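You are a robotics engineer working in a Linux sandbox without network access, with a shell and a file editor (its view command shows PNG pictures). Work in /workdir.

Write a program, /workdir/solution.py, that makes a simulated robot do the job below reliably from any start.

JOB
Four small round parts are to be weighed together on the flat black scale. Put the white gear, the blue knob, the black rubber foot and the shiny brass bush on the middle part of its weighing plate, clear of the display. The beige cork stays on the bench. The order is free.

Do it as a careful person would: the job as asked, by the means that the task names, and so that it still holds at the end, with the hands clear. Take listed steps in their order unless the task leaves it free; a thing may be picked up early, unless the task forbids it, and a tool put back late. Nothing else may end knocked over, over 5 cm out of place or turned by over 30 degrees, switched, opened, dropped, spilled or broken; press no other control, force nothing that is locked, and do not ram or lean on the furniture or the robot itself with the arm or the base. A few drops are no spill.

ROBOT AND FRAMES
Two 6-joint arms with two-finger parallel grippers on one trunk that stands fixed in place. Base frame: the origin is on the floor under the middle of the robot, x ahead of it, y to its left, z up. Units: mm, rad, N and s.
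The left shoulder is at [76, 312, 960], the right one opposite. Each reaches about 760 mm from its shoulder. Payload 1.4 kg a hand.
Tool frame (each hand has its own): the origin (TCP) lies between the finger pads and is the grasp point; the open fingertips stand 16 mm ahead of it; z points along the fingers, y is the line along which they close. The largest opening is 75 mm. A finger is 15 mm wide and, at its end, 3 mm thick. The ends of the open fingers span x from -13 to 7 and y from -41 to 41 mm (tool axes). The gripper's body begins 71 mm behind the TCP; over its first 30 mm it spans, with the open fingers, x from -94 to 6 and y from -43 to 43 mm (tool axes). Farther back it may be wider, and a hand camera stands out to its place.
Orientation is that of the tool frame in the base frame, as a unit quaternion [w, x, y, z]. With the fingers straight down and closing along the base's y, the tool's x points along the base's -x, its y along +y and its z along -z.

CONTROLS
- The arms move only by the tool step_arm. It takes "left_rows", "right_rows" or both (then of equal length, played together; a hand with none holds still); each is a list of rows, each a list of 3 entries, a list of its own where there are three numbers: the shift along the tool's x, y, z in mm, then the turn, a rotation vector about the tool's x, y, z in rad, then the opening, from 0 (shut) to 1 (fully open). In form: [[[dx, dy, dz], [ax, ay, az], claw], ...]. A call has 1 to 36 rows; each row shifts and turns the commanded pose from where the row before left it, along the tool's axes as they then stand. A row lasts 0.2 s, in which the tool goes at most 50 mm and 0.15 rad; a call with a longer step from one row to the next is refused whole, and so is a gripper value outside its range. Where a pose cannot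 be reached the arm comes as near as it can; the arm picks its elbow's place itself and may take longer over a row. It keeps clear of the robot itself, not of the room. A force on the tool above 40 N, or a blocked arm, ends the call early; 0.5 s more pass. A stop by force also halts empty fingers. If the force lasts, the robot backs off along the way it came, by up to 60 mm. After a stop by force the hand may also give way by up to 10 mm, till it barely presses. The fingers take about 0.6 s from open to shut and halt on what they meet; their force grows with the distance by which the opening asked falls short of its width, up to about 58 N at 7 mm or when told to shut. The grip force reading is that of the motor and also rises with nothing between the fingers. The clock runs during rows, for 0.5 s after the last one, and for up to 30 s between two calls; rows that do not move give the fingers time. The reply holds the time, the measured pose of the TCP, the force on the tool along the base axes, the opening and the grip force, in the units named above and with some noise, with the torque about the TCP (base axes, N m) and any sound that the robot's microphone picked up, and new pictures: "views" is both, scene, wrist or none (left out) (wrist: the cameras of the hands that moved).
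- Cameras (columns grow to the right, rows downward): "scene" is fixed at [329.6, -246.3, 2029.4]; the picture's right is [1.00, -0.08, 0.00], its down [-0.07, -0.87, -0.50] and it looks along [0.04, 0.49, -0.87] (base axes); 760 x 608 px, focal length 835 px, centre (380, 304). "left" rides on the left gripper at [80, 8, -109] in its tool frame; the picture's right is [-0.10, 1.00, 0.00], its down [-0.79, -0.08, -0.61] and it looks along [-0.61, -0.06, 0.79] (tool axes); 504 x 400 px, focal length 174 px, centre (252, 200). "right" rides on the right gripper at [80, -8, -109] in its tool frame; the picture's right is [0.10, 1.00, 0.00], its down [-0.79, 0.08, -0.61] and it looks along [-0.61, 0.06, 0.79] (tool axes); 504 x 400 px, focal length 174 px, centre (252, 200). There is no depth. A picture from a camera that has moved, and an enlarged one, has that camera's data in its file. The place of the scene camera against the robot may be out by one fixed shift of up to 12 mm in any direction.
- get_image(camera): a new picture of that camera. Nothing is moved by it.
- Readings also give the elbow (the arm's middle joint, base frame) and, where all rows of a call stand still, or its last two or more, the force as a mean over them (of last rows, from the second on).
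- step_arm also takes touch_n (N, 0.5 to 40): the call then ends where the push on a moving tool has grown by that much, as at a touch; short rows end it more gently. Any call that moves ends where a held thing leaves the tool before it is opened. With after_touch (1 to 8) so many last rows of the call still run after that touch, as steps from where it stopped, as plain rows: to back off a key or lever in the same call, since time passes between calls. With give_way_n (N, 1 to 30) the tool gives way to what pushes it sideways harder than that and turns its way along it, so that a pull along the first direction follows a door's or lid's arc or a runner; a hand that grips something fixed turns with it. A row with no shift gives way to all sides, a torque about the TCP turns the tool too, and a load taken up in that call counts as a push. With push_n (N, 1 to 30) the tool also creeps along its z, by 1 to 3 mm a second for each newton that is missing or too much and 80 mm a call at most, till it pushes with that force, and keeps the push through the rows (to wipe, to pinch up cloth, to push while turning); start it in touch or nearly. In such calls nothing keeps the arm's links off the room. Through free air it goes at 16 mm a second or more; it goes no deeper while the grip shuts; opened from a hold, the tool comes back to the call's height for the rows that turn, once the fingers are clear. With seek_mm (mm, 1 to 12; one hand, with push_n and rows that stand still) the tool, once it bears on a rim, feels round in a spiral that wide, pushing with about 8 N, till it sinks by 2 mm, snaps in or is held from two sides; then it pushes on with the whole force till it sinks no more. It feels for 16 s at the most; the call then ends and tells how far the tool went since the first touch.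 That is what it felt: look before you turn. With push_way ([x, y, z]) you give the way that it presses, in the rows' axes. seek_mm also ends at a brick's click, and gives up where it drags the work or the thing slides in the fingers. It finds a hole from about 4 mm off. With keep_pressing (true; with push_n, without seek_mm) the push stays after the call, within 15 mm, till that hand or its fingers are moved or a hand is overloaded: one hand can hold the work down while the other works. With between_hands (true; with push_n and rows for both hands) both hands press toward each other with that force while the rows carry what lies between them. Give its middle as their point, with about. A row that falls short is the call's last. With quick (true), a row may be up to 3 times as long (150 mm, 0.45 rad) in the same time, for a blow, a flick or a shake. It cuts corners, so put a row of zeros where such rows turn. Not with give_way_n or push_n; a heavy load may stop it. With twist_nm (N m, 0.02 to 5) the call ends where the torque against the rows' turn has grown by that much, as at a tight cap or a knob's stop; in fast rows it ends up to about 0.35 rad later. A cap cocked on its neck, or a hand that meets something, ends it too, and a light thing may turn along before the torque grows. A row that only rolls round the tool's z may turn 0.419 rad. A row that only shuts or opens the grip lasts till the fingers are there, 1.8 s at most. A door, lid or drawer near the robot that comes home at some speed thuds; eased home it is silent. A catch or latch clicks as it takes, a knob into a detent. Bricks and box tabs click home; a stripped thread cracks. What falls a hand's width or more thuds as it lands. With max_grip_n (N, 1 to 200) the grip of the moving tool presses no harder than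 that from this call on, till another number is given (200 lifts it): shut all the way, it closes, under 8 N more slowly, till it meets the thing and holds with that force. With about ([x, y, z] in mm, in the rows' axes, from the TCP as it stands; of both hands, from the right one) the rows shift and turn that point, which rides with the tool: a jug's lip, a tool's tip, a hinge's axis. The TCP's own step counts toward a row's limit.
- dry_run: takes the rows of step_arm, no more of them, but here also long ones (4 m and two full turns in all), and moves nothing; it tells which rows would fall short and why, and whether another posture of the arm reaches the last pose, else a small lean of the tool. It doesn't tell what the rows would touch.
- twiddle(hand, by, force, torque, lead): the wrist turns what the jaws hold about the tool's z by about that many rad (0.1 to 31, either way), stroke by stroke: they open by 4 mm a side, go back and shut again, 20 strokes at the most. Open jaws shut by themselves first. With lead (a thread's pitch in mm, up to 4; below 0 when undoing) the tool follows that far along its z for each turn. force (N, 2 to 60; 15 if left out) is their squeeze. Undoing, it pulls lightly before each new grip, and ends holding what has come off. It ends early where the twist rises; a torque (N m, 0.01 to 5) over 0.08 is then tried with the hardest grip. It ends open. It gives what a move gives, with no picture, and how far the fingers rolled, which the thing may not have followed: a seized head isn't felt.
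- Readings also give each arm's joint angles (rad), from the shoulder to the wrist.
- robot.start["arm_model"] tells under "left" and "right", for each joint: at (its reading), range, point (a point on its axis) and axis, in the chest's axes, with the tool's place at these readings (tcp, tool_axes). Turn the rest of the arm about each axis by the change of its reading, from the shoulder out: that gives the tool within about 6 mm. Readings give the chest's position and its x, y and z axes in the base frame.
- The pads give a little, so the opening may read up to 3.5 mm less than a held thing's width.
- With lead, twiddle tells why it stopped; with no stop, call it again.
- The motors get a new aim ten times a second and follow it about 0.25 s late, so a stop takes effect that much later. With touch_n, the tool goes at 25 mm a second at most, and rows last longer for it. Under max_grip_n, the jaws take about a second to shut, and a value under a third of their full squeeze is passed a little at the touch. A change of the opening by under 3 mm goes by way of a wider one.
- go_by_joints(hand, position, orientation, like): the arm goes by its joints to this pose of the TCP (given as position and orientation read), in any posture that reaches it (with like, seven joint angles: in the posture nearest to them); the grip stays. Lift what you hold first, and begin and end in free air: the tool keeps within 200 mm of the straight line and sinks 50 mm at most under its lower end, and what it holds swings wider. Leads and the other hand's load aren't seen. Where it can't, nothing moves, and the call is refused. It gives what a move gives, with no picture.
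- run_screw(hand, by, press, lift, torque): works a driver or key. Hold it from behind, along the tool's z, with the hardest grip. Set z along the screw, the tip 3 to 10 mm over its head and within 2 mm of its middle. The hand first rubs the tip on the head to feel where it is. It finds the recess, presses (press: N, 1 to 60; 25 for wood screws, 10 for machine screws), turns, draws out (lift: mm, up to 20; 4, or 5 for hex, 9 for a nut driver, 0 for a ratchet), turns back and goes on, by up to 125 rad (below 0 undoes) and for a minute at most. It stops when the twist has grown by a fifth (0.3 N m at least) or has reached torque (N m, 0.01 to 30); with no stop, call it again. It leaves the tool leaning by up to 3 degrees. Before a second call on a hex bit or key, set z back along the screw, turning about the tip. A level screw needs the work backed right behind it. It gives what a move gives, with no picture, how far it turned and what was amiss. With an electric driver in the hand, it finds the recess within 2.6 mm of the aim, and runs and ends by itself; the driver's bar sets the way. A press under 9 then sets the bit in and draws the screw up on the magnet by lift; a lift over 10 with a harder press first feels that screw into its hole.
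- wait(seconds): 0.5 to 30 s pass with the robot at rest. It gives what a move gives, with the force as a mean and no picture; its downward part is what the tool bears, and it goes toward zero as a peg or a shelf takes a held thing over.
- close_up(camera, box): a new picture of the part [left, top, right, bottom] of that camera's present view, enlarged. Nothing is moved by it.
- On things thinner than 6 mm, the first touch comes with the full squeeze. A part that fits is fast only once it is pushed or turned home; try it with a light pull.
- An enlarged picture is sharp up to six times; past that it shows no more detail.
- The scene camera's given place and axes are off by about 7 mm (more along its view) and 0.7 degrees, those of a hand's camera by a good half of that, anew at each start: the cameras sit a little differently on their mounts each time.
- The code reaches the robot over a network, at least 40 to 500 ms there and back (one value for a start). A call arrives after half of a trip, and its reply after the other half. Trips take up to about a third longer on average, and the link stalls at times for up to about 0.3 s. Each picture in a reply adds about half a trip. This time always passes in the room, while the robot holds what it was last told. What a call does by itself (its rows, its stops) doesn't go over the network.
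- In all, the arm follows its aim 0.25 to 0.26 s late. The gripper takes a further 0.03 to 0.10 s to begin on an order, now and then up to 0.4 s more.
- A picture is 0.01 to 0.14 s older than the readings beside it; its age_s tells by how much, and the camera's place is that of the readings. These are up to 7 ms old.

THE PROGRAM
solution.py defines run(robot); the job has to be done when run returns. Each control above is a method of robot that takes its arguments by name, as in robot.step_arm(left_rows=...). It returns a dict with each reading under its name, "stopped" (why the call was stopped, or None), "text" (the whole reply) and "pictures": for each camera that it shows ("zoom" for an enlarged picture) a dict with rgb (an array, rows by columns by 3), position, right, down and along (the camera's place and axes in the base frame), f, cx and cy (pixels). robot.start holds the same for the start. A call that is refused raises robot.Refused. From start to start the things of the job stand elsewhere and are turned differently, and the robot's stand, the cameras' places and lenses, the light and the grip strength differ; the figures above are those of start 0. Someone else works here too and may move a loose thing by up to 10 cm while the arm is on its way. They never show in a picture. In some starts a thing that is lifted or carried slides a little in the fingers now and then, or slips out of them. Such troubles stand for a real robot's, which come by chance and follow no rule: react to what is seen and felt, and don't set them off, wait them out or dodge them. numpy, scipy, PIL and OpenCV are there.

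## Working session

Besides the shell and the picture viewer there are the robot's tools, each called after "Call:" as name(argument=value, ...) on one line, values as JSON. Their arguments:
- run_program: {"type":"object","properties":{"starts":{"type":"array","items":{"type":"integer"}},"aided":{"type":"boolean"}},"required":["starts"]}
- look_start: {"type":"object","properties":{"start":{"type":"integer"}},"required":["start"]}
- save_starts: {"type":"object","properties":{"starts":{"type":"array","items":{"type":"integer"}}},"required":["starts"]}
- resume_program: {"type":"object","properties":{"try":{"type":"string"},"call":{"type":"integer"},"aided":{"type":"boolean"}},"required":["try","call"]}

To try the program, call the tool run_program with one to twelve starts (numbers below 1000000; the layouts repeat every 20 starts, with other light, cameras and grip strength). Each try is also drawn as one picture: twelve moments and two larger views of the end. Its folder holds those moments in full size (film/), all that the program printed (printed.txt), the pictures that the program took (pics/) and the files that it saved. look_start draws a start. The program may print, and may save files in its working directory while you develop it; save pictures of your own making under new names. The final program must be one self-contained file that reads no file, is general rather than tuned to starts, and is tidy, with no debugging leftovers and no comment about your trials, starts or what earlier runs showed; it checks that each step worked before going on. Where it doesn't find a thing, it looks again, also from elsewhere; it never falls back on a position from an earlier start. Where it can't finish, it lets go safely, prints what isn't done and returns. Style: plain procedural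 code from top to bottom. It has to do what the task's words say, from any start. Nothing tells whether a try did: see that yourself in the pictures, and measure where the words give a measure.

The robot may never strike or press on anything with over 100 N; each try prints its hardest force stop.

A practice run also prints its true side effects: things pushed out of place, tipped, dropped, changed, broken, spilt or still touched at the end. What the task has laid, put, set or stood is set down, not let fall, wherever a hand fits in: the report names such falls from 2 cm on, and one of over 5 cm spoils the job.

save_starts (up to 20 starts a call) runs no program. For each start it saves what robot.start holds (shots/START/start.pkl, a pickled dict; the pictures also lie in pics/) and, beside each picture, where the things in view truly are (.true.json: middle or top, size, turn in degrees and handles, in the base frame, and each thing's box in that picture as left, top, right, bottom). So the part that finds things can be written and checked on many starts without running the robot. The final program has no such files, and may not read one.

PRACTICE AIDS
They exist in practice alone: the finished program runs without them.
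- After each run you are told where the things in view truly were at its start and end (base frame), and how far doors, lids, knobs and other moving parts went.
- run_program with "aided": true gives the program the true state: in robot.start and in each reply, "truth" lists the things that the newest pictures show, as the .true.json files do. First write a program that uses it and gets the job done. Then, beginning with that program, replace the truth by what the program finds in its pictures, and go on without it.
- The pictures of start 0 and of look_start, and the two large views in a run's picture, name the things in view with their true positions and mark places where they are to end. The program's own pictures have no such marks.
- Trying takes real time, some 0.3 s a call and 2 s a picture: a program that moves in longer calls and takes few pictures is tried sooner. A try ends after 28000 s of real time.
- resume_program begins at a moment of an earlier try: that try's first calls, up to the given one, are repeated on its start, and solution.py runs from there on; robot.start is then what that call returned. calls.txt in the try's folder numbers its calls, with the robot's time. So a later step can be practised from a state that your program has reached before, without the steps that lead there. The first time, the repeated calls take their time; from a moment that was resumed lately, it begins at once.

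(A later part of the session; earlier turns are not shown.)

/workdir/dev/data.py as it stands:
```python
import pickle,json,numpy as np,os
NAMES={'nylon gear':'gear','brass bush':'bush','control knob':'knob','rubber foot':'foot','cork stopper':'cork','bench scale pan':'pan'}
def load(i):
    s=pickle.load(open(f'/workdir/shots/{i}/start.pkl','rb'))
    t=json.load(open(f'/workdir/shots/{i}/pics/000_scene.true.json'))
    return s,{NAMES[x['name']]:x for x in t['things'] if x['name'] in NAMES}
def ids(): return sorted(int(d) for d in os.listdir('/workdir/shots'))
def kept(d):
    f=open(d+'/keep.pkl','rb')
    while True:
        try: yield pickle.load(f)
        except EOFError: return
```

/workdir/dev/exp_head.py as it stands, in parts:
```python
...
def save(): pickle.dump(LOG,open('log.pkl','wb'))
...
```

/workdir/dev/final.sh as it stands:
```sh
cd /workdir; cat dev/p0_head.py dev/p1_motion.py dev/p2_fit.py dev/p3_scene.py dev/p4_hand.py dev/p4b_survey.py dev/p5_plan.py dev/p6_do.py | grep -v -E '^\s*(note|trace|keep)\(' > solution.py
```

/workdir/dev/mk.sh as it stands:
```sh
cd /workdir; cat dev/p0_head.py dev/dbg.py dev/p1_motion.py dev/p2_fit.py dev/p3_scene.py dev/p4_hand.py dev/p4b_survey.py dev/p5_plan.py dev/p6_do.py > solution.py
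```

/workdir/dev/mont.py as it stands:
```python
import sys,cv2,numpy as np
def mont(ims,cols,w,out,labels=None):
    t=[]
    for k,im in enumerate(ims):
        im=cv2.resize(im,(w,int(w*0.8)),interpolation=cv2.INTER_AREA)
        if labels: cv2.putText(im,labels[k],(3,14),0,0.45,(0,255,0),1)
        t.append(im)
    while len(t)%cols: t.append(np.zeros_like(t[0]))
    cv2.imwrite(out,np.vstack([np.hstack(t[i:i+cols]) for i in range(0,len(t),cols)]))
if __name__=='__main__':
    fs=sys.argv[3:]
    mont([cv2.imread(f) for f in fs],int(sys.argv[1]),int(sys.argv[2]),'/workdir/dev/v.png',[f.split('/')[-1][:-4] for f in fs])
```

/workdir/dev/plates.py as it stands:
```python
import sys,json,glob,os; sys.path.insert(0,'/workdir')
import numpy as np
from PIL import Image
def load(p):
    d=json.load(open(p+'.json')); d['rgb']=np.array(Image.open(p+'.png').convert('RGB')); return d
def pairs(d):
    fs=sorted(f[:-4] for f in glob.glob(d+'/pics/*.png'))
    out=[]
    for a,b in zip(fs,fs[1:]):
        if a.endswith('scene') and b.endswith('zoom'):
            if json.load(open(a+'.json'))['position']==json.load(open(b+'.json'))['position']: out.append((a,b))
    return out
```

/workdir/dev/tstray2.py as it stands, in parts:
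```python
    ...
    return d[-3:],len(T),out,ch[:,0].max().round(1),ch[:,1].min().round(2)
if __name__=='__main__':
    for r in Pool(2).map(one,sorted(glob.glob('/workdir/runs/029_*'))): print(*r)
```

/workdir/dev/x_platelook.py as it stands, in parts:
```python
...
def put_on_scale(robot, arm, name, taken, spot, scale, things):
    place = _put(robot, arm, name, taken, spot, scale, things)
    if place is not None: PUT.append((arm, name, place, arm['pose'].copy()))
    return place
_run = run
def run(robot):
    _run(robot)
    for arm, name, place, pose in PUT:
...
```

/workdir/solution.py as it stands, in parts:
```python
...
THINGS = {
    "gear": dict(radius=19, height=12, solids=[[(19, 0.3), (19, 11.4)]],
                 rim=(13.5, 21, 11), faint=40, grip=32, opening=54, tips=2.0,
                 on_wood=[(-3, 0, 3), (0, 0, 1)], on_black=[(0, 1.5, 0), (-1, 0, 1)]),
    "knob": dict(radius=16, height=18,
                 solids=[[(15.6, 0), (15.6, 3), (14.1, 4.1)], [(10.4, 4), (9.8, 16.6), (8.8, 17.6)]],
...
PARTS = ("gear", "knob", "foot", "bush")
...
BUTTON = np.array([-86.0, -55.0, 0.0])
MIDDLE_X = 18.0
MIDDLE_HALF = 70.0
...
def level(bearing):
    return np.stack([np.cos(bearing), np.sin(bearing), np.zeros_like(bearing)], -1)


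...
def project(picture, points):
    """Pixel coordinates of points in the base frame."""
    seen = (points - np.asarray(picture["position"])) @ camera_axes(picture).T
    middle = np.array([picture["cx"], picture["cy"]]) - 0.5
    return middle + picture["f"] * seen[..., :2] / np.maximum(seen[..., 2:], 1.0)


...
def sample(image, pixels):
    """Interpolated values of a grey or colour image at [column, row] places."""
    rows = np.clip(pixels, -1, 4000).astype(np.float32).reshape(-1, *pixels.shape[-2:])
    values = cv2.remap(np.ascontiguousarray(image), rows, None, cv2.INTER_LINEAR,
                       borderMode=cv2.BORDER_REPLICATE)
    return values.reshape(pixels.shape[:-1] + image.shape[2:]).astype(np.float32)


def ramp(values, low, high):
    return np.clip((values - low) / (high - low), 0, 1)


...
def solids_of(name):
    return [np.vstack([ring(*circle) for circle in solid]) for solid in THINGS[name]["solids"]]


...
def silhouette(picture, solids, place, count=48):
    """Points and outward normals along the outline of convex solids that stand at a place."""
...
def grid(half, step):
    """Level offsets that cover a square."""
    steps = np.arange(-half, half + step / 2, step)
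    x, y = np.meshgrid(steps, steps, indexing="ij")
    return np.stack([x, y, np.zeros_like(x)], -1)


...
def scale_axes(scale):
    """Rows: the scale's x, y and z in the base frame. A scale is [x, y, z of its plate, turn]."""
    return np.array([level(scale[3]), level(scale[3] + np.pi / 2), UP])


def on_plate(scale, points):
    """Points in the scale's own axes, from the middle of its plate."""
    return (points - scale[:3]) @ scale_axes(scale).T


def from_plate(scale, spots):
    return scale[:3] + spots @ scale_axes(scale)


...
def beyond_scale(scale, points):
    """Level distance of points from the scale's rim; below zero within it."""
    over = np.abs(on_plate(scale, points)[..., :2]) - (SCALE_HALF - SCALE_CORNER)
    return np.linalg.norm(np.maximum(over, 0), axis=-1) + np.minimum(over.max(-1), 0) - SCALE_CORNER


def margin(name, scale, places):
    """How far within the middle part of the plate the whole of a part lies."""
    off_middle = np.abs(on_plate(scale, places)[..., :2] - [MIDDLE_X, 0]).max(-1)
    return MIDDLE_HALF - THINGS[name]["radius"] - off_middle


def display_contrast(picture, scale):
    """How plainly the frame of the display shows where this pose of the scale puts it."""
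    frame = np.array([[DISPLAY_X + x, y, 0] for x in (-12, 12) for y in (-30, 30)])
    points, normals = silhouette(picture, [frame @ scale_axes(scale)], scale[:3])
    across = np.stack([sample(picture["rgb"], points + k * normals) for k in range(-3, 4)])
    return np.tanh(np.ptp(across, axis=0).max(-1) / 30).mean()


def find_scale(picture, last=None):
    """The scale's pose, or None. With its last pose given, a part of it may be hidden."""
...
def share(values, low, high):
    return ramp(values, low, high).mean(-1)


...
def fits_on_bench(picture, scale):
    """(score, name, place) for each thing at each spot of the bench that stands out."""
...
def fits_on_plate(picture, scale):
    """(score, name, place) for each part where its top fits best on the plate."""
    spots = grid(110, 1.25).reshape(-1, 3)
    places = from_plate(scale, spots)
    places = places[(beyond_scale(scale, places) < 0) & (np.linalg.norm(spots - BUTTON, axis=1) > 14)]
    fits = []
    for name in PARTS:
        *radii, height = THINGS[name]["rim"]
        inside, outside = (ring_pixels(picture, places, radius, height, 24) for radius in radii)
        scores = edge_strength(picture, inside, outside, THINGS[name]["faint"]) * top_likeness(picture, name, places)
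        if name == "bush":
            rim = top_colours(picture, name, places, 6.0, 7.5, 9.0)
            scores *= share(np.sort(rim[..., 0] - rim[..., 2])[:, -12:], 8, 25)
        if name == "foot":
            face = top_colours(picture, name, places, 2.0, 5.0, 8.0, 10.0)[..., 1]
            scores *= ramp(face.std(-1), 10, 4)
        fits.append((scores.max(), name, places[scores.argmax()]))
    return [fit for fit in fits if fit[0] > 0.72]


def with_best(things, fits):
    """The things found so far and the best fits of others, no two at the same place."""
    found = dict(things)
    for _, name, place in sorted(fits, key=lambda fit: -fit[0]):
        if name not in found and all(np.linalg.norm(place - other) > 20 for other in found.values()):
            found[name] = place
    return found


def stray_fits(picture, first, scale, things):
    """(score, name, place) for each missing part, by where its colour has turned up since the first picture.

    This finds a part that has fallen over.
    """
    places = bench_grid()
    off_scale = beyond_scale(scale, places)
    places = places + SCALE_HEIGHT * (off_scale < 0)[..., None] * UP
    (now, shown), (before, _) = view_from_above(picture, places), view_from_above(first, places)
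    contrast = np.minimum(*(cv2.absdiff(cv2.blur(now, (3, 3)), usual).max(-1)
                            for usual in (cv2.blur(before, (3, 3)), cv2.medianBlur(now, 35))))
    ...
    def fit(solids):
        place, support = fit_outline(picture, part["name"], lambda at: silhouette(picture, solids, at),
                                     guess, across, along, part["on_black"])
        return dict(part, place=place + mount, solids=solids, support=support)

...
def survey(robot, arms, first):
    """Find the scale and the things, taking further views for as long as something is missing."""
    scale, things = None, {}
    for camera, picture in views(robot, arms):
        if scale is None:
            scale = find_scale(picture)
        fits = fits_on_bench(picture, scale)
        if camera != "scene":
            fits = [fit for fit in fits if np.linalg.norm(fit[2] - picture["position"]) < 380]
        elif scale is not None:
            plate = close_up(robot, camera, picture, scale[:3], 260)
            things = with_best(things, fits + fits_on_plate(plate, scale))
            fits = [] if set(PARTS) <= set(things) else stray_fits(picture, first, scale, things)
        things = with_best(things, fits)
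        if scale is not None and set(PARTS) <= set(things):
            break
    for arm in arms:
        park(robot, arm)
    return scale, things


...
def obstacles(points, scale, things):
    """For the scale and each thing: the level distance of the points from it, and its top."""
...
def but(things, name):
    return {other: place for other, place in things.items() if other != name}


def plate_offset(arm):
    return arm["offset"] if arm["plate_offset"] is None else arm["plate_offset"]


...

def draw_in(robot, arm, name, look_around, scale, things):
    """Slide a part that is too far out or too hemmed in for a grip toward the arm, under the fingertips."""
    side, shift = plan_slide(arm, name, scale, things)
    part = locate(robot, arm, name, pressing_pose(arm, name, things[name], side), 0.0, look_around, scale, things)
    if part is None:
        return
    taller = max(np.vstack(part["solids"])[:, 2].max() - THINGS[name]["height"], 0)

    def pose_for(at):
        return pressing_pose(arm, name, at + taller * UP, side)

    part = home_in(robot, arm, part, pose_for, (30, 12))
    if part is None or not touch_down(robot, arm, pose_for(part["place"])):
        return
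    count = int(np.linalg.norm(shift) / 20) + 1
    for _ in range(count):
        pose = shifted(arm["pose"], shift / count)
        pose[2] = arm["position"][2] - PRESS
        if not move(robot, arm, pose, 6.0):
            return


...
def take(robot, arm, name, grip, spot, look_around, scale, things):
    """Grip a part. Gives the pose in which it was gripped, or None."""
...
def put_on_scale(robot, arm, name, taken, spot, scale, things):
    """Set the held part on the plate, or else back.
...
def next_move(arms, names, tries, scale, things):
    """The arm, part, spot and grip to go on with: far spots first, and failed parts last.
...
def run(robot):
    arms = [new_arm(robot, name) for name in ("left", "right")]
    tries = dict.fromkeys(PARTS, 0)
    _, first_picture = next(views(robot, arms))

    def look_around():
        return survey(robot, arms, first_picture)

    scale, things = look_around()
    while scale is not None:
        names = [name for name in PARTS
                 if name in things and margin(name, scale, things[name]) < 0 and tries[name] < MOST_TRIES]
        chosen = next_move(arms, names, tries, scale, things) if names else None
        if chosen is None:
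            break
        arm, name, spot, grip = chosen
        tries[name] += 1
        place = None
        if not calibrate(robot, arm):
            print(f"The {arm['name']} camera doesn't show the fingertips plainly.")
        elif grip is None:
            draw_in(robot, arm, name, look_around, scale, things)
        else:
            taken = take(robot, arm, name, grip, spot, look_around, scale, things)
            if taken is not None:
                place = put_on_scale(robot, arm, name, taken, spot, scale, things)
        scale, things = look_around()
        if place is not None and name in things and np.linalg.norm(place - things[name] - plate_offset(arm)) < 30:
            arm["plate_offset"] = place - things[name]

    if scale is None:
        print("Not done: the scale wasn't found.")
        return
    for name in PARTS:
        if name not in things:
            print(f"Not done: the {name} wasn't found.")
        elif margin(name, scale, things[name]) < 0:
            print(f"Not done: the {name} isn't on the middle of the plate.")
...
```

View /workdir/dev/vpl.png

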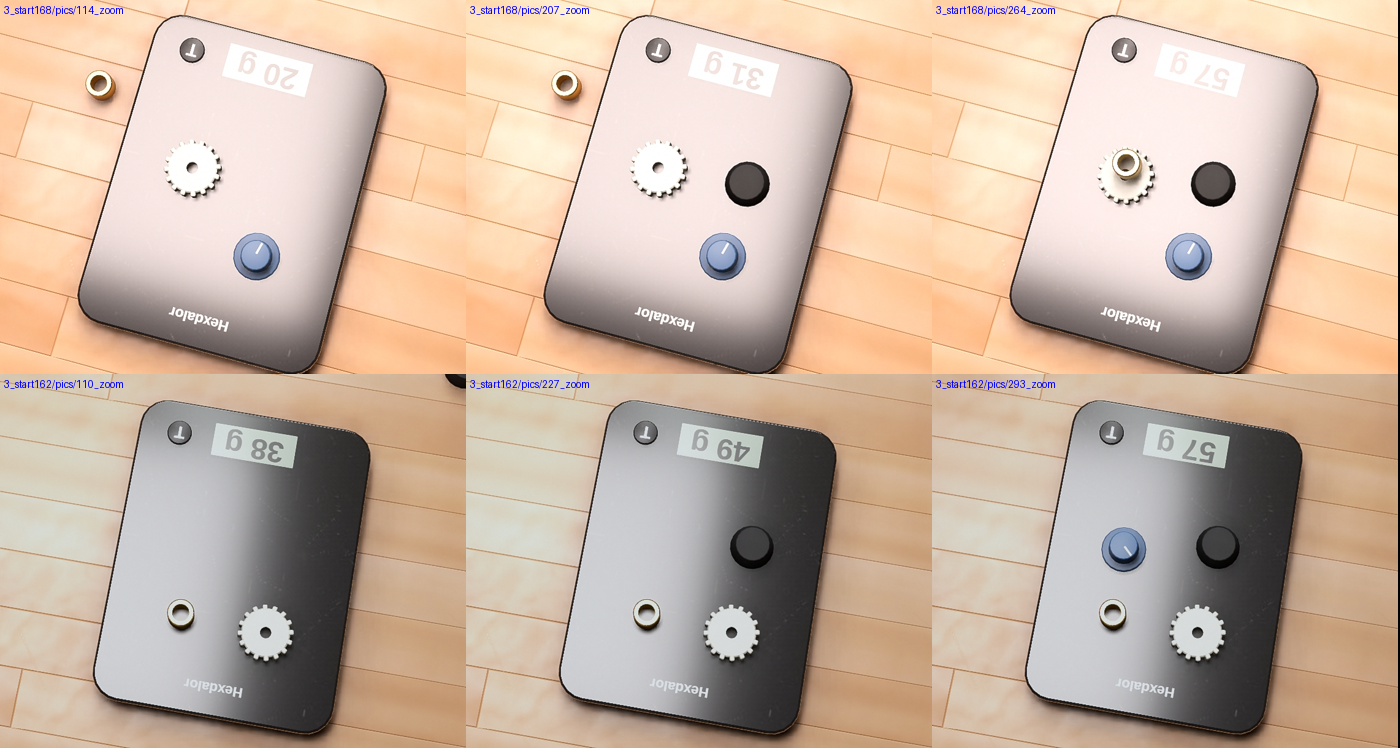

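```bash
cd /workdir && cat > dev/mkplates.py <<'E'
import sys; sys.path.insert(0,'/workdir/dev')
from plates import *
import solution as S, pickle
from multiprocessing import Pool
def one(d):
    P=pairs(d)
    out=[]
    for a,b in P:
        sc=S.find_scale(load(a)) if not out or (a,b)==P[-1] else out[-1][3]
        out.append((d,a,b,sc))
    return out
if __name__=='__main__':
    old=pickle.load(open('/tmp/plates.pkl','rb')) if os.path.exists('/tmp/plates.pkl') else {}
    D=[d for d in sorted(glob.glob('/workdir/runs/0*')) if (int(d.split('/')[-1][:3]) in (18,19,20,23,24) or int(d.split('/')[-1][:3])>=29) and d not in old]
    old.update(zip(D,Pool(2).map(one,D)))
    pickle.dump(old,open('/tmp/plates.pkl','wb')); print(len(old),sum(map(len,old.values())))
E
time python dev/mkplates.py
cat > dev/tpl3.py <<'E'
import sys; sys.path.insert(0,'/workdir/dev')
from plates import *
import solution as S, pickle, inspect
from multiprocessing import Pool
exec(inspect.getsource(S.fits_on_plate).replace('> 0.72','> -1'),S.__dict__)
def one(L):
    r=[]
    for d,a,b,sc in (L[0],L[-1]):
        pic=load(b); F=S.fits_on_plate(pic,sc); r.append(' '.join('%.2f'%f[0] for f in F))
    g=S.sample(pic['rgb'],S.project(pic,S.from_plate(sc,S.grid(50,5.)+[18,0,0])))[...,1]
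    return np.percentile(g,60),d[-12:],r
if __name__=='__main__':
    D=pickle.load(open('/tmp/plates.pkl','rb'))
    for g,d,r in sorted(Pool(2).map(one,[L for L in D.values() if L]),reverse=True):
        if g>70 or min(map(float,r[1].split()))<0.85 or max(map(float,r[0].split()))>0.5: print(d,int(g),'empty',r[0],'full',r[1])
E
time python dev/tpl3.py; ls shots | wc -l
```

```text
84 592
033_start168 237 empty 0.30 0.00 0.01 0.24 full 0.51 0.84 0.93 0.97
030_start135 215 empty 0.54 0.00 0.74 0.40 full 0.97 0.66 0.86 0.99
033_start162 186 empty 0.47 0.00 0.45 0.38 full 0.96 0.90 0.90 0.65
033_start161 182 empty 0.43 0.00 0.57 0.22 full 0.98 0.90 0.90 0.91
029_start122 165 empty 0.46 0.00 0.60 0.44 full 0.97 0.90 0.90 0.91
018_start108 129 empty 0.42 0.10 0.55 0.30 full 0.81 0.91 0.90 0.98
033_start169 128 empty 0.41 0.01 0.44 0.24 full 0.98 0.89 0.91 0.98
/024_start34 94 empty 0.45 0.00 0.52 0.28 full 0.98 0.88 0.90 0.74
031_start148 93 empty 0.48 0.00 0.56 0.24 full 0.99 0.87 0.90 0.98
030_start139 78 empty 0.50 0.01 0.53 0.33 full 0.98 0.93 0.91 0.98
018_start109 74 empty 0.43 0.00 0.50 0.33 full 0.98 0.92 0.91 0.98
029_start121 67 empty 0.40 0.00 0.53 0.23 full 0.98 0.87 0.89 0.98
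032_start156 57 empty 0.51 0.00 0.60 0.30 full 0.98 0.75 0.89 0.99
032_start158 55 empty 0.50 0.00 0.54 0.28 full 0.98 0.91 0.91 0.99
033_start166 53 empty 0.45 0.00 0.60 0.44 full 0.98 0.92 0.90 0.99
023_start119 52 empty 0.47 0.02 0.62 0.19 full 0.98 0.91 0.90 0.98
/024_start28 52 empty 0.49 0.00 0.57 0.19 full 0.98 0.91 0.90 0.98
019_start106 49 empty 0.45 0.00 0.68 0.23 full 0.45 0.00 0.58 0.21
018_start106 49 empty 0.45 0.00 0.70 0.24 full 0.98 0.91 0.90 0.98
030_start136 48 empty 0.46 0.00 0.58 0.31 full 0.99 0.92 0.89 0.99
032_start159 47 empty 0.42 0.00 0.54 0.71 full 0.98 0.87 0.90 0.98
031_start142 47 empty 0.41 0.00 0.55 0.51 full 0.98 0.91 0.90 0.98
/024_start51 46 empty 0.46 0.00 0.58 0.22 full 0.98 0.90 0.90 0.98
/020_start21 46 empty 0.46 0.00 0.55 0.20 full 0.46 0.00 0.53 0.18
031_start147 45 empty 0.38 0.00 0.59 0.23 full 0.98 0.92 0.89 0.98
s/019_start1 44 empty 0.41 0.00 0.59 0.22 full 0.40 0.00 0.54 0.21
032_start152 44 empty 0.40 0.00 0.51 0.20 full 0.98 0.87 0.89 0.98
031_start146 43 empty 0.41 0.00 0.59 0.29 full 0.99 0.91 0.90 0.98
029_start128 43 empty 0.33 0.00 0.56 0.19 full 0.98 0.91 0.89 0.98
029_start125 43 empty 0.35 0.00 0.58 0.67 full 0.98 0.89 0.89 0.97
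023_start118 43 empty 0.46 0.02 0.54 0.30 full 0.98 0.91 0.89 0.98
018_start103 43 empty 0.41 0.00 0.55 0.34 full 0.99 0.91 0.90 0.99
/024_start46 43 empty 0.39 0.00 0.57 0.20 full 0.98 0.91 0.89 0.97
031_start143 42 empty 0.39 0.01 0.53 0.29 full 0.99 0.92 0.89 0.99
032_start154 41 empty 0.47 0.00 0.59 0.26 full 0.98 0.92 0.89 0.99
032_start151 41 empty 0.39 0.00 0.58 0.19 full 0.98 0.91 0.90 0.98
030_start138 41 empty 0.37 0.00 0.56 0.18 full 0.98 0.92 0.89 0.97
023_start115 41 empty 0.45 0.03 0.59 0.22 full 0.97 0.92 0.89 0.97
023_start113 41 empty 0.49 0.00 0.58 0.24 full 0.98 0.90 0.89 0.98
020_start104 41 empty 0.48 0.00 0.60 0.28 full 0.42 0.00 0.57 0.24
019_start104 41 empty 0.44 0.00 0.60 0.28 full 0.43 0.00 0.56 0.25
018_start104 41 empty 0.44 0.00 0.60 0.28 full 0.99 0.92 0.89 0.98
018_start102 41 empty 0.46 0.00 0.53 0.23 full 0.98 0.92 0.90 0.98
033_start167 40 empty 0.44 0.11 0.57 0.20 full 0.98 0.94 0.89 0.98
029_start123 40 empty 0.48 0.00 0.51 0.42 full 0.99 0.88 0.89 0.99
023_start116 40 empty 0.37 0.01 0.57 0.20 full 0.98 0.93 0.89 0.97
033_start165 39 empty 0.43 0.00 0.52 0.30 full 0.99 0.90 0.89 0.98
032_start150 39 empty 0.42 0.00 0.60 0.37 full 0.99 0.89 0.89 0.97
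031_start149 39 empty 0.33 0.00 0.50 0.62 full 0.99 0.91 0.90 0.99
030_start133 39 empty 0.44 0.00 0.64 0.19 full 0.99 0.93 0.89 0.99
029_start126 39 empty 0.41 0.02 0.59 0.25 full 0.98 0.92 0.89 0.98
033_start164 38 empty 0.39 0.00 0.58 0.20 full 0.98 0.92 0.89 0.96
030_start131 38 empty 0.47 0.00 0.54 0.19 full 0.98 0.92 0.89 0.97
020_start107 38 empty 0.35 0.36 0.55 0.22 full 0.34 0.41 0.54 0.21
018_start107 38 empty 0.35 0.37 0.57 0.22 full 0.98 0.92 0.89 0.97
031_start141 37 empty 0.46 0.00 0.66 0.23 full 0.98 0.89 0.89 0.97
023_start117 37 empty 0.38 0.00 0.57 0.18 full 0.98 0.91 0.89 0.99
030_start137 36 empty 0.40 0.06 0.63 0.20 full 0.97 0.93 0.88 0.96
029_start124 36 empty 0.33 0.00 0.53 0.38 full 0.98 0.91 0.88 0.95
029_start120 36 empty 0.41 0.00 0.57 0.21 full 0.98 0.89 0.88 0.97
020_start110 35 empty 0.38 0.00 0.57 0.18 full 0.36 0.00 0.60 0.17
019_start110 35 empty 0.38 0.00 0.57 0.19 full 0.36 0.00 0.56 0.17
018_start110 35 empty 0.38 0.00 0.57 0.18 full 0.98 0.90 0.88 0.96
/024_start20 35 empty 0.38 0.00 0.62 0.19 full 0.98 0.90 0.88 0.98
032_start157 34 empty 0.44 0.00 0.58 0.19 full 0.98 0.90 0.89 0.99
030_start132 34 empty 0.42 0.00 0.54 0.27 full 0.98 0.89 0.88 0.98
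018_start105 34 empty 0.31 0.00 0.57 0.20 full 0.98 0.90 0.88 0.96
018_start101 34 empty 0.39 0.00 0.56 0.32 full 0.98 0.90 0.89 0.97
031_start145 33 empty 0.33 0.00 0.62 0.11 full 0.98 0.91 0.88 0.94
032_start153 32 empty 0.42 0.00 0.64 0.14 full 0.98 0.90 0.87 0.95
031_start140 32 empty 0.38 0.00 0.60 0.18 full 0.98 0.90 0.88 0.95
030_start134 32 empty 0.43 0.00 0.69 0.15 full 0.98 0.92 0.88 0.97
029_start129 32 empty 0.40 0.00 0.61 0.13 full 0.98 0.91 0.89 0.96
023_start112 32 empty 0.43 0.00 0.60 0.15 full 0.98 0.91 0.88 0.95
030_start130 31 empty 0.37 0.00 0.58 0.26 full 0.98 0.91 0.88 0.95
018_start111 31 empty 0.30 0.00 0.62 0.74 full 0.98 0.89 0.88 0.95
029_start127 30 empty 0.32 0.00 0.56 0.17 full 0.97 0.91 0.88 0.96
018_start100 30 empty 0.37 0.00 0.54 0.22 full 0.98 0.89 0.88 0.97
033_start163 28 empty 0.28 0.00 0.57 0.66 full 0.98 0.90 0.88 0.94
031_start144 26 empty 0.32 0.01 0.63 0.12 full 0.97 0.91 0.88 0.91
/024_start23 26 empty 0.31 0.00 0.57 0.18 full 0.98 0.90 0.88 0.93
033_start160 23 empty 0.28 0.00 0.62 0.79 full 0.97 0.89 0.87 0.93
80
real	0m29.661s
user	0m54.448s
sys	0m0.912s

real	0m55.197s
user	1m38.514s
sys	0m6.225s
```

```bash
cd /workdir && cat > dev/vpl3.py <<'E'
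import sys; sys.path.insert(0,'/workdir/dev')
from plates import *
import solution as S, pickle, inspect, cv2, re
exec(re.sub(r'fit\[0\] > [0-9.]+','True',inspect.getsource(S.fits_on_plate)),S.__dict__)
D=pickle.load(open('/tmp/plates.pkl','rb'))
T=[]
for arg in sys.argv[1:]:
    k,i=arg.split(':'); d,a,b,sc=D['/workdir/runs/'+k][int(i)]
    pic=load(b); im=pic['rgb'].copy()
    for s,n,p in S.fits_on_plate(pic,sc):
        if s>0.5:
            c=S.project(pic,p+S.THINGS[n]['height']*S.UP).astype(int); cv2.drawMarker(im,tuple(map(int,c)),(255,0,0),0,10,1); cv2.putText(im,'%s %.2f'%(n,s),(int(c[0])-40,int(c[1])+60),0,0.8,(255,0,0),2)
    cv2.putText(im,arg,(5,25),0,0.9,(0,0,255),2)
    T.append(cv2.resize(im,(450,360),interpolation=cv2.INTER_AREA))
while len(T)%3: T.append(T[0]*0)
Image.fromarray(np.vstack([np.hstack(T[i:i+3]) for i in range(0,len(T),3)])).save('/workdir/dev/vpl.png')
E
python dev/vpl3.py 030_start135:0 030_start135:-1 033_start160:0 018_start111:0 018_start106:0 024_start34:-1 032_start156:-1 018_start108:-1 033_start161:-1
```

```text
(no output)
```

View /workdir/dev/vpl.png

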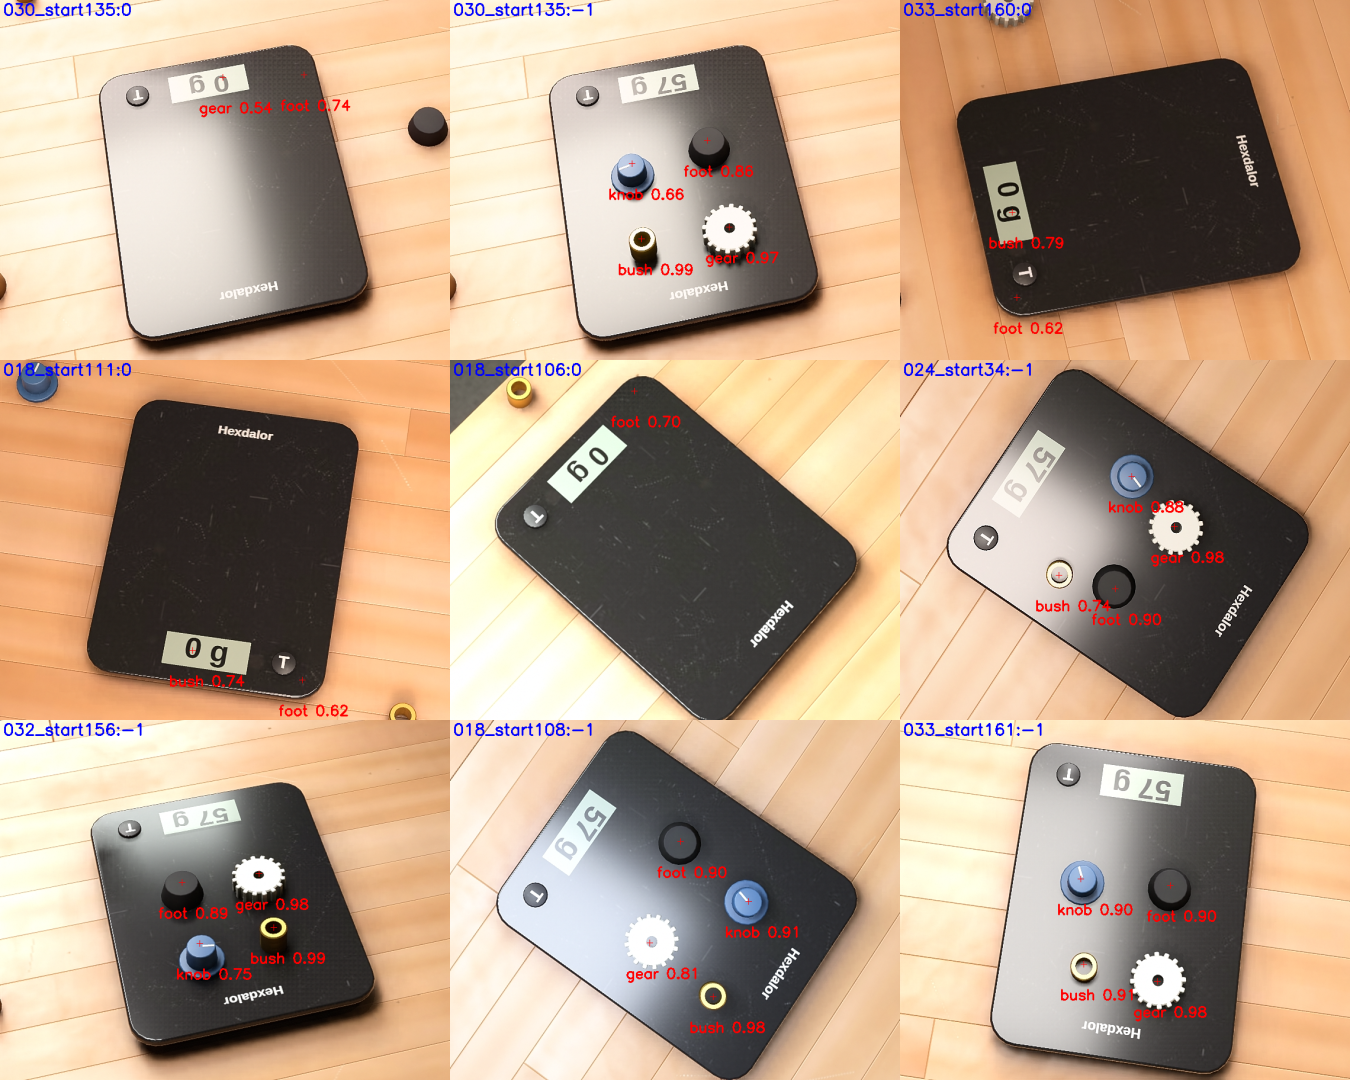

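```bash
cd /workdir && cp solution.py dev/solution_run033.py && echo "solution.py is now the master copy; do not rebuild from the p*.py pieces" > dev/README && mv dev/final.sh dev/final.sh.old && mv dev/mk.sh dev/mk.sh.old && python - <<'E'
s=open('solution.py').read()
def rep(a,b):
    global s
    assert s.count(a)==1,a
    s=s.replace(a,b)
rep('''def display_contrast(picture, scale):
    """How plainly the frame of the display shows where this pose of the scale puts it."""
''','''def display_contrast(picture, scale):
    """How plainly the frame of the display shows where this pose of the scale puts it."""
''')
rep('''    places = places[(beyond_scale(scale, places) < 0) & (np.linalg.norm(spots - BUTTON, axis=1) > 14)]
    fits = []
''','''    places = places[(beyond_scale(scale, places) < 0) & (np.linalg.norm(spots - BUTTON, axis=1) > 14)]
    # The digits and the round corners at the plate's ends look somewhat like parts.
    doubt = 0.12 * (np.abs(on_plate(scale, places)[:, 0] - MIDDLE_X) > MIDDLE_HALF - 5)
    fits = []
''')
rep('''            scores *= ramp(face.std(-1), 10, 4)
        fits.append((scores.max(), name, places[scores.argmax()]))
    return [fit for fit in fits if fit[0] > 0.72]
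''','''            scores *= ramp(face.std(-1), 10, 4)
        scores -= doubt
        fits.append((scores.max(), name, places[scores.argmax()]))
    return [fit for fit in fits if fit[0] > 0.72]


def fits_in_glare(picture, scale, things):
    """(score, name, place) for each missing part on the middle of the plate, by its outline alone."""
    middle = from_plate(scale, np.array([MIDDLE_X, 0, 0]))
    places = middle + grid(MIDDLE_HALF, 1.5).reshape(-1, 3) @ scale_axes(scale)
    per_mm = picture["f"] / ((middle - np.asarray(picture["position"])) @ picture["along"])
    smooth = cv2.GaussianBlur(picture["rgb"], (0, 0), 0.8)
    fits = []
    for name in set(PARTS) - set(things):
        points, normals = silhouette(picture, solids_of(name), middle, 32)
        points = points + (project(picture, places) - project(picture, middle))[:, None]
        across = np.stack([sample(smooth, points + out * per_mm * normals) for out in np.linspace(-3, 2, 9)])
        steps = np.ptp(across - np.linspace(across[0], across[-1], len(across)), axis=0).max(-1)
        gaps = [away - THINGS[name]["radius"] for away, _ in obstacles(places, scale, things)[1:]]
        scores = share(steps, 6, 20) * (np.min([margin(name, scale, places), *gaps], axis=0) > -3)
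        scores *= 0.8 + 0.2 * share(steps, 20, 150)
        fits.append((scores.max(), name, places[scores.argmax()]))
    return [fit for fit in fits if fit[0] > 0.65]
''')
rep('''            things = with_best(things, fits + fits_on_plate(plate, scale))
''','''            things = with_best(things, fits + fits_on_plate(plate, scale))
            things = with_best(things, fits_in_glare(plate, scale, things))
''')
open('solution.py','w').write(s)
E
cat > dev/tgl.py <<'E'
import sys; sys.path.insert(0,'/workdir/dev')
from plates import *
import solution as S, pickle, inspect, re, time
from multiprocessing import Pool
exec(re.sub(r'fit\[0\] > [0-9.]+','True',inspect.getsource(S.fits_in_glare)),S.__dict__)
def one(L):
    out=[]
    for d,a,b,sc in (L[len(L)*2//3],L[-1]):
        pic=load(b); T=S.with_best({},S.fits_on_plate(pic,sc))
        g=np.percentile(S.sample(pic['rgb'],S.project(pic,S.from_plate(sc,S.grid(50,5.)+[18,0,0])))[...,1],60)
        for s,n,p in S.fits_in_glare(pic,sc,T): out.append(('extra',n,s,d[-12:],b[-8:-5],int(g),S.on_plate(sc,p)[:2].round()))
        if len(T)==4 and b==L[-1][2]:
            for n in T:
                (s,_,p),=S.fits_in_glare(pic,sc,S.but(T,n)); out.append(('refind',n,s,d[-12:],b[-8:-5],int(g),np.linalg.norm(p-T[n]).round(1)))
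    return out
if __name__=='__main__':
    D=pickle.load(open('/tmp/plates.pkl','rb'))
    R=sum(Pool(2).map(one,[L for L in D.values() if L]),[])
    for n in S.PARTS:
        print(n,'extra',*['%.2f %s %s g%d %s |'%r[2:] for r in sorted([r for r in R if r[:2]==('extra',n)],key=lambda r:-r[2])[:7]])
        F=[r for r in R if r[:2]==('refind',n)]
        print(n,'refind',np.percentile([r[2] for r in F],[0,10,50]).round(2),'err',np.percentile([r[6] for r in F],[50,90,100]),'glare',['%.2f/%.1f'%(r[2],r[6]) for r in F if r[5]>70])
E
time python dev/tgl.py
```

```text
gear extra 0.80 033_start168 207 g231 [ -5. -30.] | 0.48 033_start166 120 g54 [70.  2.] | 0.45 029_start124 145 g35 [69.  5.] | 0.41 031_start141 116 g38 [68.  2.] | 0.40 031_start146 143 g42 [71.  6.] | 0.38 018_start106 137 g48 [71.  6.] | 0.37 033_start164 140 g38 [71.  2.] |
gear refind [0.75 0.89 0.92] err [1.6 2.3 2.8] glare ['0.83/1.2', '0.95/1.4', '0.92/2.5', '0.91/0.0', '0.93/2.3', '0.95/0.6', '0.95/2.0', '0.95/0.9']
knob extra 0.91 030_start135 189 g215 [-10. -30.] | 0.47 032_start153 155 g32 [74.  1.] | 0.44 032_start156 140 g56 [23. 23.] | 0.44 018_start102 166 g41 [74.  1.] | 0.43 030_start137 157 g35 [71.  8.] | 0.42 018_start111 150 g31 [74. -1.] | 0.42 031_start147 107 g46 [74.  5.] |
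knob refind [0.85 0.87 0.89] err [1.8  3.08 3.9 ] glare ['0.89/2.0', '0.90/1.7', '0.86/1.1', '0.88/2.6', '0.92/1.0', '0.85/1.8', '0.89/1.3', '0.86/1.7']
foot extra 0.46 030_start135 107 g224 [75. 10.] | 0.44 031_start147 107 g46 [75. 10.] | 0.44 031_start141 116 g38 [74.  8.] | 0.44 032_start155 109 g45 [75.  5.] | 0.43 018_start101 137 g34 [74. 11.] | 0.40 033_start166 120 g54 [75. -7.] | 0.40 031_start144 141 g26 [74. -4.] |
foot refind [0.33 0.38 0.46] err [  1.8   86.78 107.9 ] glare ['0.83/1.5', '0.84/0.6', '0.89/1.8', '0.83/1.4', '0.68/0.8', '0.79/1.5', '0.83/1.4', '0.95/1.3']
bush extra 0.95 033_start162 293 g186 [ 44. -29.] | 0.95 033_start162 227 g194 [ 46. -29.] | 0.56 033_start168 207 g231 [  2. -20.] | 0.41 s/019_start1 228 g44 [82. -8.] | 0.40 029_start128 109 g43 [20. 20.] | 0.40 s/019_start1 386 g44 [81. -8.] | 0.40 020_start107 420 g38 [80. -5.] |
bush refind [0.63 0.74 0.92] err [3.3 4.3 5.5] glare ['0.97/2.3', '0.98/0.6', '0.99/0.6', '0.97/1.5', '0.97/1.8', '0.97/1.6', '0.97/1.8', '0.97/2.8']
real	1m18.707s
user	2m17.897s
sys	0m7.777s
```

```bash
cd /workdir && python - <<'E'
s=open('solution.py').read()
def rep(a,b):
    global s
    assert s.count(a)==1,a
    s=s.replace(a,b)
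rep('''    scale, things = look_around()
    while scale is not None:
        names =''','''    # A thing that doesn't show now is still kept clear of, where it was last seen or set.
    known = {}
    scale, things = look_around()
    while scale is not None:
        known.update(things)
        names =''')
rep("chosen = next_move(arms, names, tries, scale, things) if","chosen = next_move(arms, names, tries, scale, known) if")
rep("            draw_in(robot, arm, name, look_around, scale, things)\n","            draw_in(robot, arm, name, look_around, scale, known)\n")
rep("taken = take(robot, arm, name, grip, spot, look_around, scale, things)","taken = take(robot, arm, name, grip, spot, look_around, scale, known)")
rep("place = put_on_scale(robot, arm, name, taken, spot, scale, things)","place = put_on_scale(robot, arm, name, taken, spot, scale, known)")
rep('''        if place is not None and name in things and np.linalg.norm(place - things[name] - plate_offset(arm)) < 30:
            arm["plate_offset"] = place - things[name]
''','''        if place is not None:
            known[name] = place - plate_offset(arm)
            if name in things and np.linalg.norm(known[name] - things[name]) < 30:
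                arm["plate_offset"] = place - things[name]
''')
open('solution.py','w').write(s)
E
python -m py_compile solution.py; cat dev/tscene.py; df -h /workdir | tail -1
```

```text
import pickle,glob,sys,time
sys.path.insert(0,'dev')
from mont import mont
from data import *
src=''.join(open(f'dev/{f}.py').read() for f in ('p0_head','p1_motion','p2_fit','p3_scene'))
src=src.replace("    found = {}\n    for score, name","    global FITS; FITS=fits\n    found = {}\n    for score, name").replace("    if support(at, 4.0) <","    global SUP; SUP=(support(at,4.0),at[3])\n    if support(at, 4.0) <")
exec(src)
np.set_printoptions(precision=2,suppress=True,linewidth=200)
def one(i):
    s,t=load(i); pic=s['pictures']['scene']; t0=time.time()
    sc=find_scale(pic); F=find_on_bench(pic,sc,list(THINGS)); dt=time.time()-t0
    a=np.radians(t['pan']['yaw']+90); c=np.array(t['pan']['top'])-18*level(a)
    if sc is None: print(i,'NO SCALE',SUP); return None
    off=sc[:3]-c; T={n:np.array([*t[n]['centre'][:2],BENCH]) for n in PARTS if n in t}
    T['cork']=c+40*level(a)-180*level(a+np.pi/2)-18*UP
    dc=display_contrast(pic,sc),display_contrast(pic,sc+[0,0,0,np.pi])
    row=[i,SUP[0],SUP[1],np.degrees(np.angle(np.exp(1j*(sc[3]-a)))),np.linalg.norm(off),dc[0]-dc[1],dt]
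    msg=''
    for n in THINGS:
        if n not in T: row+=[np.nan,np.nan]; continue
        good=max([f[0] for f in FITS if f[1]==n and np.linalg.norm(f[2]-off-T[n])<17]+[0])
        bad=max([(f[0],*f[2]) for f in FITS if f[1]==n and np.linalg.norm(f[2]-off-T[n])>25]+[(0,)])
        row+=[good,bad[0]]
        if n not in F or np.linalg.norm(F[n]-off-T[n])>17 or (n!='cork' and (good<0.7 or bad[0]>0.6)): msg+=f" {n}:{'ok' if n in F and np.linalg.norm(F[n]-off-T[n])<17 else 'WRONG' if n in F else 'MISS'} {good:.2f}/{bad[0]:.2f}@{min(T,key=lambda k:np.linalg.norm(T[k]+off-bad[1:])) if min(np.linalg.norm(T[k]+off-bad[1:]) for k in T)<25 else np.round(bad[1:3])}"
    if msg: print(i,msg,flush=True)
    return row
if __name__=='__main__':
    from multiprocessing import Pool
    cv2.setNumThreads(1)
    R=np.array([r for r in Pool(2).map(one,[int(a) for a in sys.argv[1:]] or ids()) if r])
    print('i sup size ang off disp dt | gear knob foot bush cork'); print(np.nanmin(R,0));print(np.nanmedian(R,0));print(np.nanmax(R,0))
/dev/vda        252G  8.8G   73G  11% /
```

Call:
save_starts(starts=[200,201,202,203,204,205,206,207,208,209,210,211,212,213,214,215,216,217,218,219])

```text
shots/200: start.pkl, pics/000_scene.true.json, pics/000_right.true.json, pics/000_left.true.json
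shots/201: start.pkl, pics/000_scene.true.json, pics/000_right.true.json, pics/000_left.true.json
shots/202: start.pkl, pics/000_scene.true.json, pics/000_right.true.json, pics/000_left.true.json
shots/203: start.pkl, pics/000_scene.true.json, pics/000_right.true.json, pics/000_left.true.json
shots/204: start.pkl, pics/000_scene.true.json, pics/000_right.true.json, pics/000_left.true.json
shots/205: start.pkl, pics/000_scene.true.json, pics/000_right.true.json, pics/000_left.true.json
shots/206: start.pkl, pics/000_scene.true.json, pics/000_right.true.json, pics/000_left.true.json
shots/207: start.pkl, pics/000_scene.true.json, pics/000_right.true.json, pics/000_left.true.json
shots/208: start.pkl, pics/000_scene.true.json, pics/000_right.true.json, pics/000_left.true.json
shots/209: start.pkl, pics/000_scene.true.json, pics/000_right.true.json, pics/000_left.true.json
shots/210: start.pkl, pics/000_scene.true.json, pics/000_right.true.json, pics/000_left.true.json
shots/211: start.pkl, pics/000_scene.true.json, pics/000_right.true.json, pics/000_left.true.json
shots/212: start.pkl, pics/000_scene.true.json, pics/000_right.true.json, pics/000_left.true.json
shots/213: start.pkl, pics/000_scene.true.json, pics/000_right.true.json, pics/000_left.true.json
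shots/214: start.pkl, pics/000_scene.true.json, pics/000_right.true.json, pics/000_left.true.json
shots/215: start.pkl, pics/000_scene.true.json, pics/000_right.true.json, pics/000_left.true.json
shots/216: start.pkl, pics/000_scene.true.json, pics/000_right.true.json, pics/000_left.true.json
shots/217: start.pkl, pics/000_scene.true.json, pics/000_right.true.json, pics/000_left.true.json
shots/218: start.pkl, pics/000_scene.true.json, pics/000_right.true.json, pics/000_left.true.json
shots/219: start.pkl, pics/000_scene.true.json, pics/000_right.true.json, pics/000_left.true.json
```

Call:
save_starts(starts=[220,221,222,223,224,225,226,227,228,229,230,231,232,233,234,235,236,237,238,239])

```text
shots/220: start.pkl, pics/000_scene.true.json, pics/000_right.true.json, pics/000_left.true.json
shots/221: start.pkl, pics/000_scene.true.json, pics/000_right.true.json, pics/000_left.true.json
shots/222: start.pkl, pics/000_scene.true.json, pics/000_right.true.json, pics/000_left.true.json
shots/223: start.pkl, pics/000_scene.true.json, pics/000_right.true.json, pics/000_left.true.json
shots/224: start.pkl, pics/000_scene.true.json, pics/000_right.true.json, pics/000_left.true.json
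shots/225: start.pkl, pics/000_scene.true.json, pics/000_right.true.json, pics/000_left.true.json
shots/226: start.pkl, pics/000_scene.true.json, pics/000_right.true.json, pics/000_left.true.json
shots/227: start.pkl, pics/000_scene.true.json, pics/000_right.true.json, pics/000_left.true.json
shots/228: start.pkl, pics/000_scene.true.json, pics/000_right.true.json, pics/000_left.true.json
shots/229: start.pkl, pics/000_scene.true.json, pics/000_right.true.json, pics/000_left.true.json
shots/230: start.pkl, pics/000_scene.true.json, pics/000_right.true.json, pics/000_left.true.json
shots/231: start.pkl, pics/000_scene.true.json, pics/000_right.true.json, pics/000_left.true.json
shots/232: start.pkl, pics/000_scene.true.json, pics/000_right.true.json, pics/000_left.true.json
shots/233: start.pkl, pics/000_scene.true.json, pics/000_right.true.json, pics/000_left.true.json
shots/234: start.pkl, pics/000_scene.true.json, pics/000_right.true.json, pics/000_left.true.json
shots/235: start.pkl, pics/000_scene.true.json, pics/000_right.true.json, pics/000_left.true.json
shots/236: start.pkl, pics/000_scene.true.json, pics/000_right.true.json, pics/000_left.true.json
shots/237: start.pkl, pics/000_scene.true.json, pics/000_right.true.json, pics/000_left.true.json
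shots/238: start.pkl, pics/000_scene.true.json, pics/000_right.true.json, pics/000_left.true.json
shots/239: start.pkl, pics/000_scene.true.json, pics/000_right.true.json, pics/000_left.true.json
```

Call:
save_starts(starts=[241,242,248,249,254,255,259,261,262,268,269,274,275,279,281,282,288,289,294,295])

```text
shots/241: start.pkl, pics/000_scene.true.json, pics/000_right.true.json, pics/000_left.true.json
shots/242: start.pkl, pics/000_scene.true.json, pics/000_right.true.json, pics/000_left.true.json
shots/248: start.pkl, pics/000_scene.true.json, pics/000_right.true.json, pics/000_left.true.json
shots/249: start.pkl, pics/000_scene.true.json, pics/000_right.true.json, pics/000_left.true.json
shots/254: start.pkl, pics/000_scene.true.json, pics/000_right.true.json, pics/000_left.true.json
shots/255: start.pkl, pics/000_scene.true.json, pics/000_right.true.json, pics/000_left.true.json
shots/259: start.pkl, pics/000_scene.true.json, pics/000_right.true.json, pics/000_left.true.json
shots/261: start.pkl, pics/000_scene.true.json, pics/000_right.true.json, pics/000_left.true.json
shots/262: start.pkl, pics/000_scene.true.json, pics/000_right.true.json, pics/000_left.true.json
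shots/268: start.pkl, pics/000_scene.true.json, pics/000_right.true.json, pics/000_left.true.json
shots/269: start.pkl, pics/000_scene.true.json, pics/000_right.true.json, pics/000_left.true.json
shots/274: start.pkl, pics/000_scene.true.json, pics/000_right.true.json, pics/000_left.true.json
shots/275: start.pkl, pics/000_scene.true.json, pics/000_right.true.json, pics/000_left.true.json
shots/279: start.pkl, pics/000_scene.true.json, pics/000_right.true.json, pics/000_left.true.json
shots/281: start.pkl, pics/000_scene.true.json, pics/000_right.true.json, pics/000_left.true.json
shots/282: start.pkl, pics/000_scene.true.json, pics/000_right.true.json, pics/000_left.true.json
shots/288: start.pkl, pics/000_scene.true.json, pics/000_right.true.json, pics/000_left.true.json
shots/289: start.pkl, pics/000_scene.true.json, pics/000_right.true.json, pics/000_left.true.json
shots/294: start.pkl, pics/000_scene.true.json, pics/000_right.true.json, pics/000_left.true.json
shots/295: start.pkl, pics/000_scene.true.json, pics/000_right.true.json, pics/000_left.true.json
```

Call:
save_starts(starts=[301,302,308,309,314,315,321,322,328,329,334,335,341,342,348,349,354,355,362,368])

```text
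shots/301: start.pkl, pics/000_scene.true.json, pics/000_right.true.json, pics/000_left.true.json
shots/302: start.pkl, pics/000_scene.true.json, pics/000_right.true.json, pics/000_left.true.json
shots/308: start.pkl, pics/000_scene.true.json, pics/000_right.true.json, pics/000_left.true.json
shots/309: start.pkl, pics/000_scene.true.json, pics/000_right.true.json, pics/000_left.true.json
shots/314: start.pkl, pics/000_scene.true.json, pics/000_right.true.json, pics/000_left.true.json
shots/315: start.pkl, pics/000_scene.true.json, pics/000_right.true.json, pics/000_left.true.json
shots/321: start.pkl, pics/000_scene.true.json, pics/000_right.true.json, pics/000_left.true.json
shots/322: start.pkl, pics/000_scene.true.json, pics/000_right.true.json, pics/000_left.true.json
shots/328: start.pkl, pics/000_scene.true.json, pics/000_right.true.json, pics/000_left.true.json
shots/329: start.pkl, pics/000_scene.true.json, pics/000_right.true.json, pics/000_left.true.json
shots/334: start.pkl, pics/000_scene.true.json, pics/000_right.true.json, pics/000_left.true.json
shots/335: start.pkl, pics/000_scene.true.json, pics/000_right.true.json, pics/000_left.true.json
shots/341: start.pkl, pics/000_scene.true.json, pics/000_right.true.json, pics/000_left.true.json
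shots/342: start.pkl, pics/000_scene.true.json, pics/000_right.true.json, pics/000_left.true.json
shots/348: start.pkl, pics/000_scene.true.json, pics/000_right.true.json, pics/000_left.true.json
shots/349: start.pkl, pics/000_scene.true.json, pics/000_right.true.json, pics/000_left.true.json
shots/354: start.pkl, pics/000_scene.true.json, pics/000_right.true.json, pics/000_left.true.json
shots/355: start.pkl, pics/000_scene.true.json, pics/000_right.true.json, pics/000_left.true.json
shots/362: start.pkl, pics/000_scene.true.json, pics/000_right.true.json, pics/000_left.true.json
shots/368: start.pkl, pics/000_scene.true.json, pics/000_right.true.json, pics/000_left.true.json
```

```bash
cd /workdir && cat > dev/tscene2.py <<'E'
import sys; sys.path.insert(0,'/workdir/dev'); sys.path.insert(0,'/workdir')
from data import *
import solution as S, cv2
def one(i):
    s,t=load(i); pic=s['pictures']['scene']
    sc=S.find_scale(pic)
    a=np.radians(t['pan']['yaw']+90); c=np.array(t['pan']['top'])-18*S.level(a)
    g=int(np.percentile(S.sample(pic['rgb'],S.project(pic,np.array(t['pan']['top'])+S.grid(40,5.)))[...,1],60))
    if sc is None: return i,g,'NO SCALE'
    off=sc[:3]-c; ang=np.degrees(np.angle(np.exp(1j*(sc[3]-a)))); msg=''
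    dc=S.display_contrast(pic,sc)-S.display_contrast(pic,sc+[0,0,0,np.pi])
    if np.linalg.norm(off)>45 or abs(ang)>3 or dc<0.15: msg+=' SCALE off %.0f ang %.0f dc %.2f'%(np.linalg.norm(off),ang,dc)
    fits=S.fits_on_bench(pic,sc); F=S.with_best({},fits)
    for n in S.PARTS:
        if n not in t: continue
        T=np.array([*t[n]['centre'][:2],S.BENCH])
        good=max([f[0] for f in fits if f[1]==n and np.linalg.norm(f[2]-off-T)<17]+[0])
        bad=max([f[0] for f in fits if f[1]==n and np.linalg.norm(f[2]-off-T)>25]+[0])
        st='MISS' if n not in F else 'WRONG' if np.linalg.norm(F[n]-off-T)>17 else 'ok'
        if st!='ok' or good<0.72: msg+=f' {n}:{st} {good:.2f}/{bad:.2f}'
    return i,g,msg
if __name__=='__main__':
    from multiprocessing import Pool
    cv2.setNumThreads(1)
    R=Pool(2).map(one,[i for i in ids() if i>=int(sys.argv[1])])
    for r in R:
        if r[2]: print(*r)
    print(len(R),'glare:',[(i,g) for i,g,_ in R if g>130])
E
time python dev/tscene2.py 0
```

```text
10 44  gear:MISS 0.00/0.00 foot:MISS 0.00/0.00
26 240  bush:ok 0.64/0.00
30 33  gear:ok 0.67/0.00
36 43  foot:ok 0.70/0.00
50 36  gear:MISS 0.00/0.00 foot:MISS 0.00/0.00
56 37  foot:MISS 0.00/0.00
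58 57  gear:MISS 0.00/0.00 foot:MISS 0.00/0.00
70 35  gear:ok 0.70/0.00
210 133  gear:ok 0.71/0.00
215 232  SCALE off 21 ang -180 dc 0.46
230 30  gear:MISS 0.00/0.00
255 45  foot:ok 0.71/0.00 bush:MISS 0.00/0.00
314 118 NO SCALE
348 250 NO SCALE
160 glare: [(8, 150), (11, 201), (26, 240), (59, 209), (68, 253), (210, 133), (215, 232), (232, 150), (288, 169), (295, 217), (302, 254), (348, 250), (355, 165)]
real	2m35.959s
user	5m1.821s
sys	0m1.803s
```

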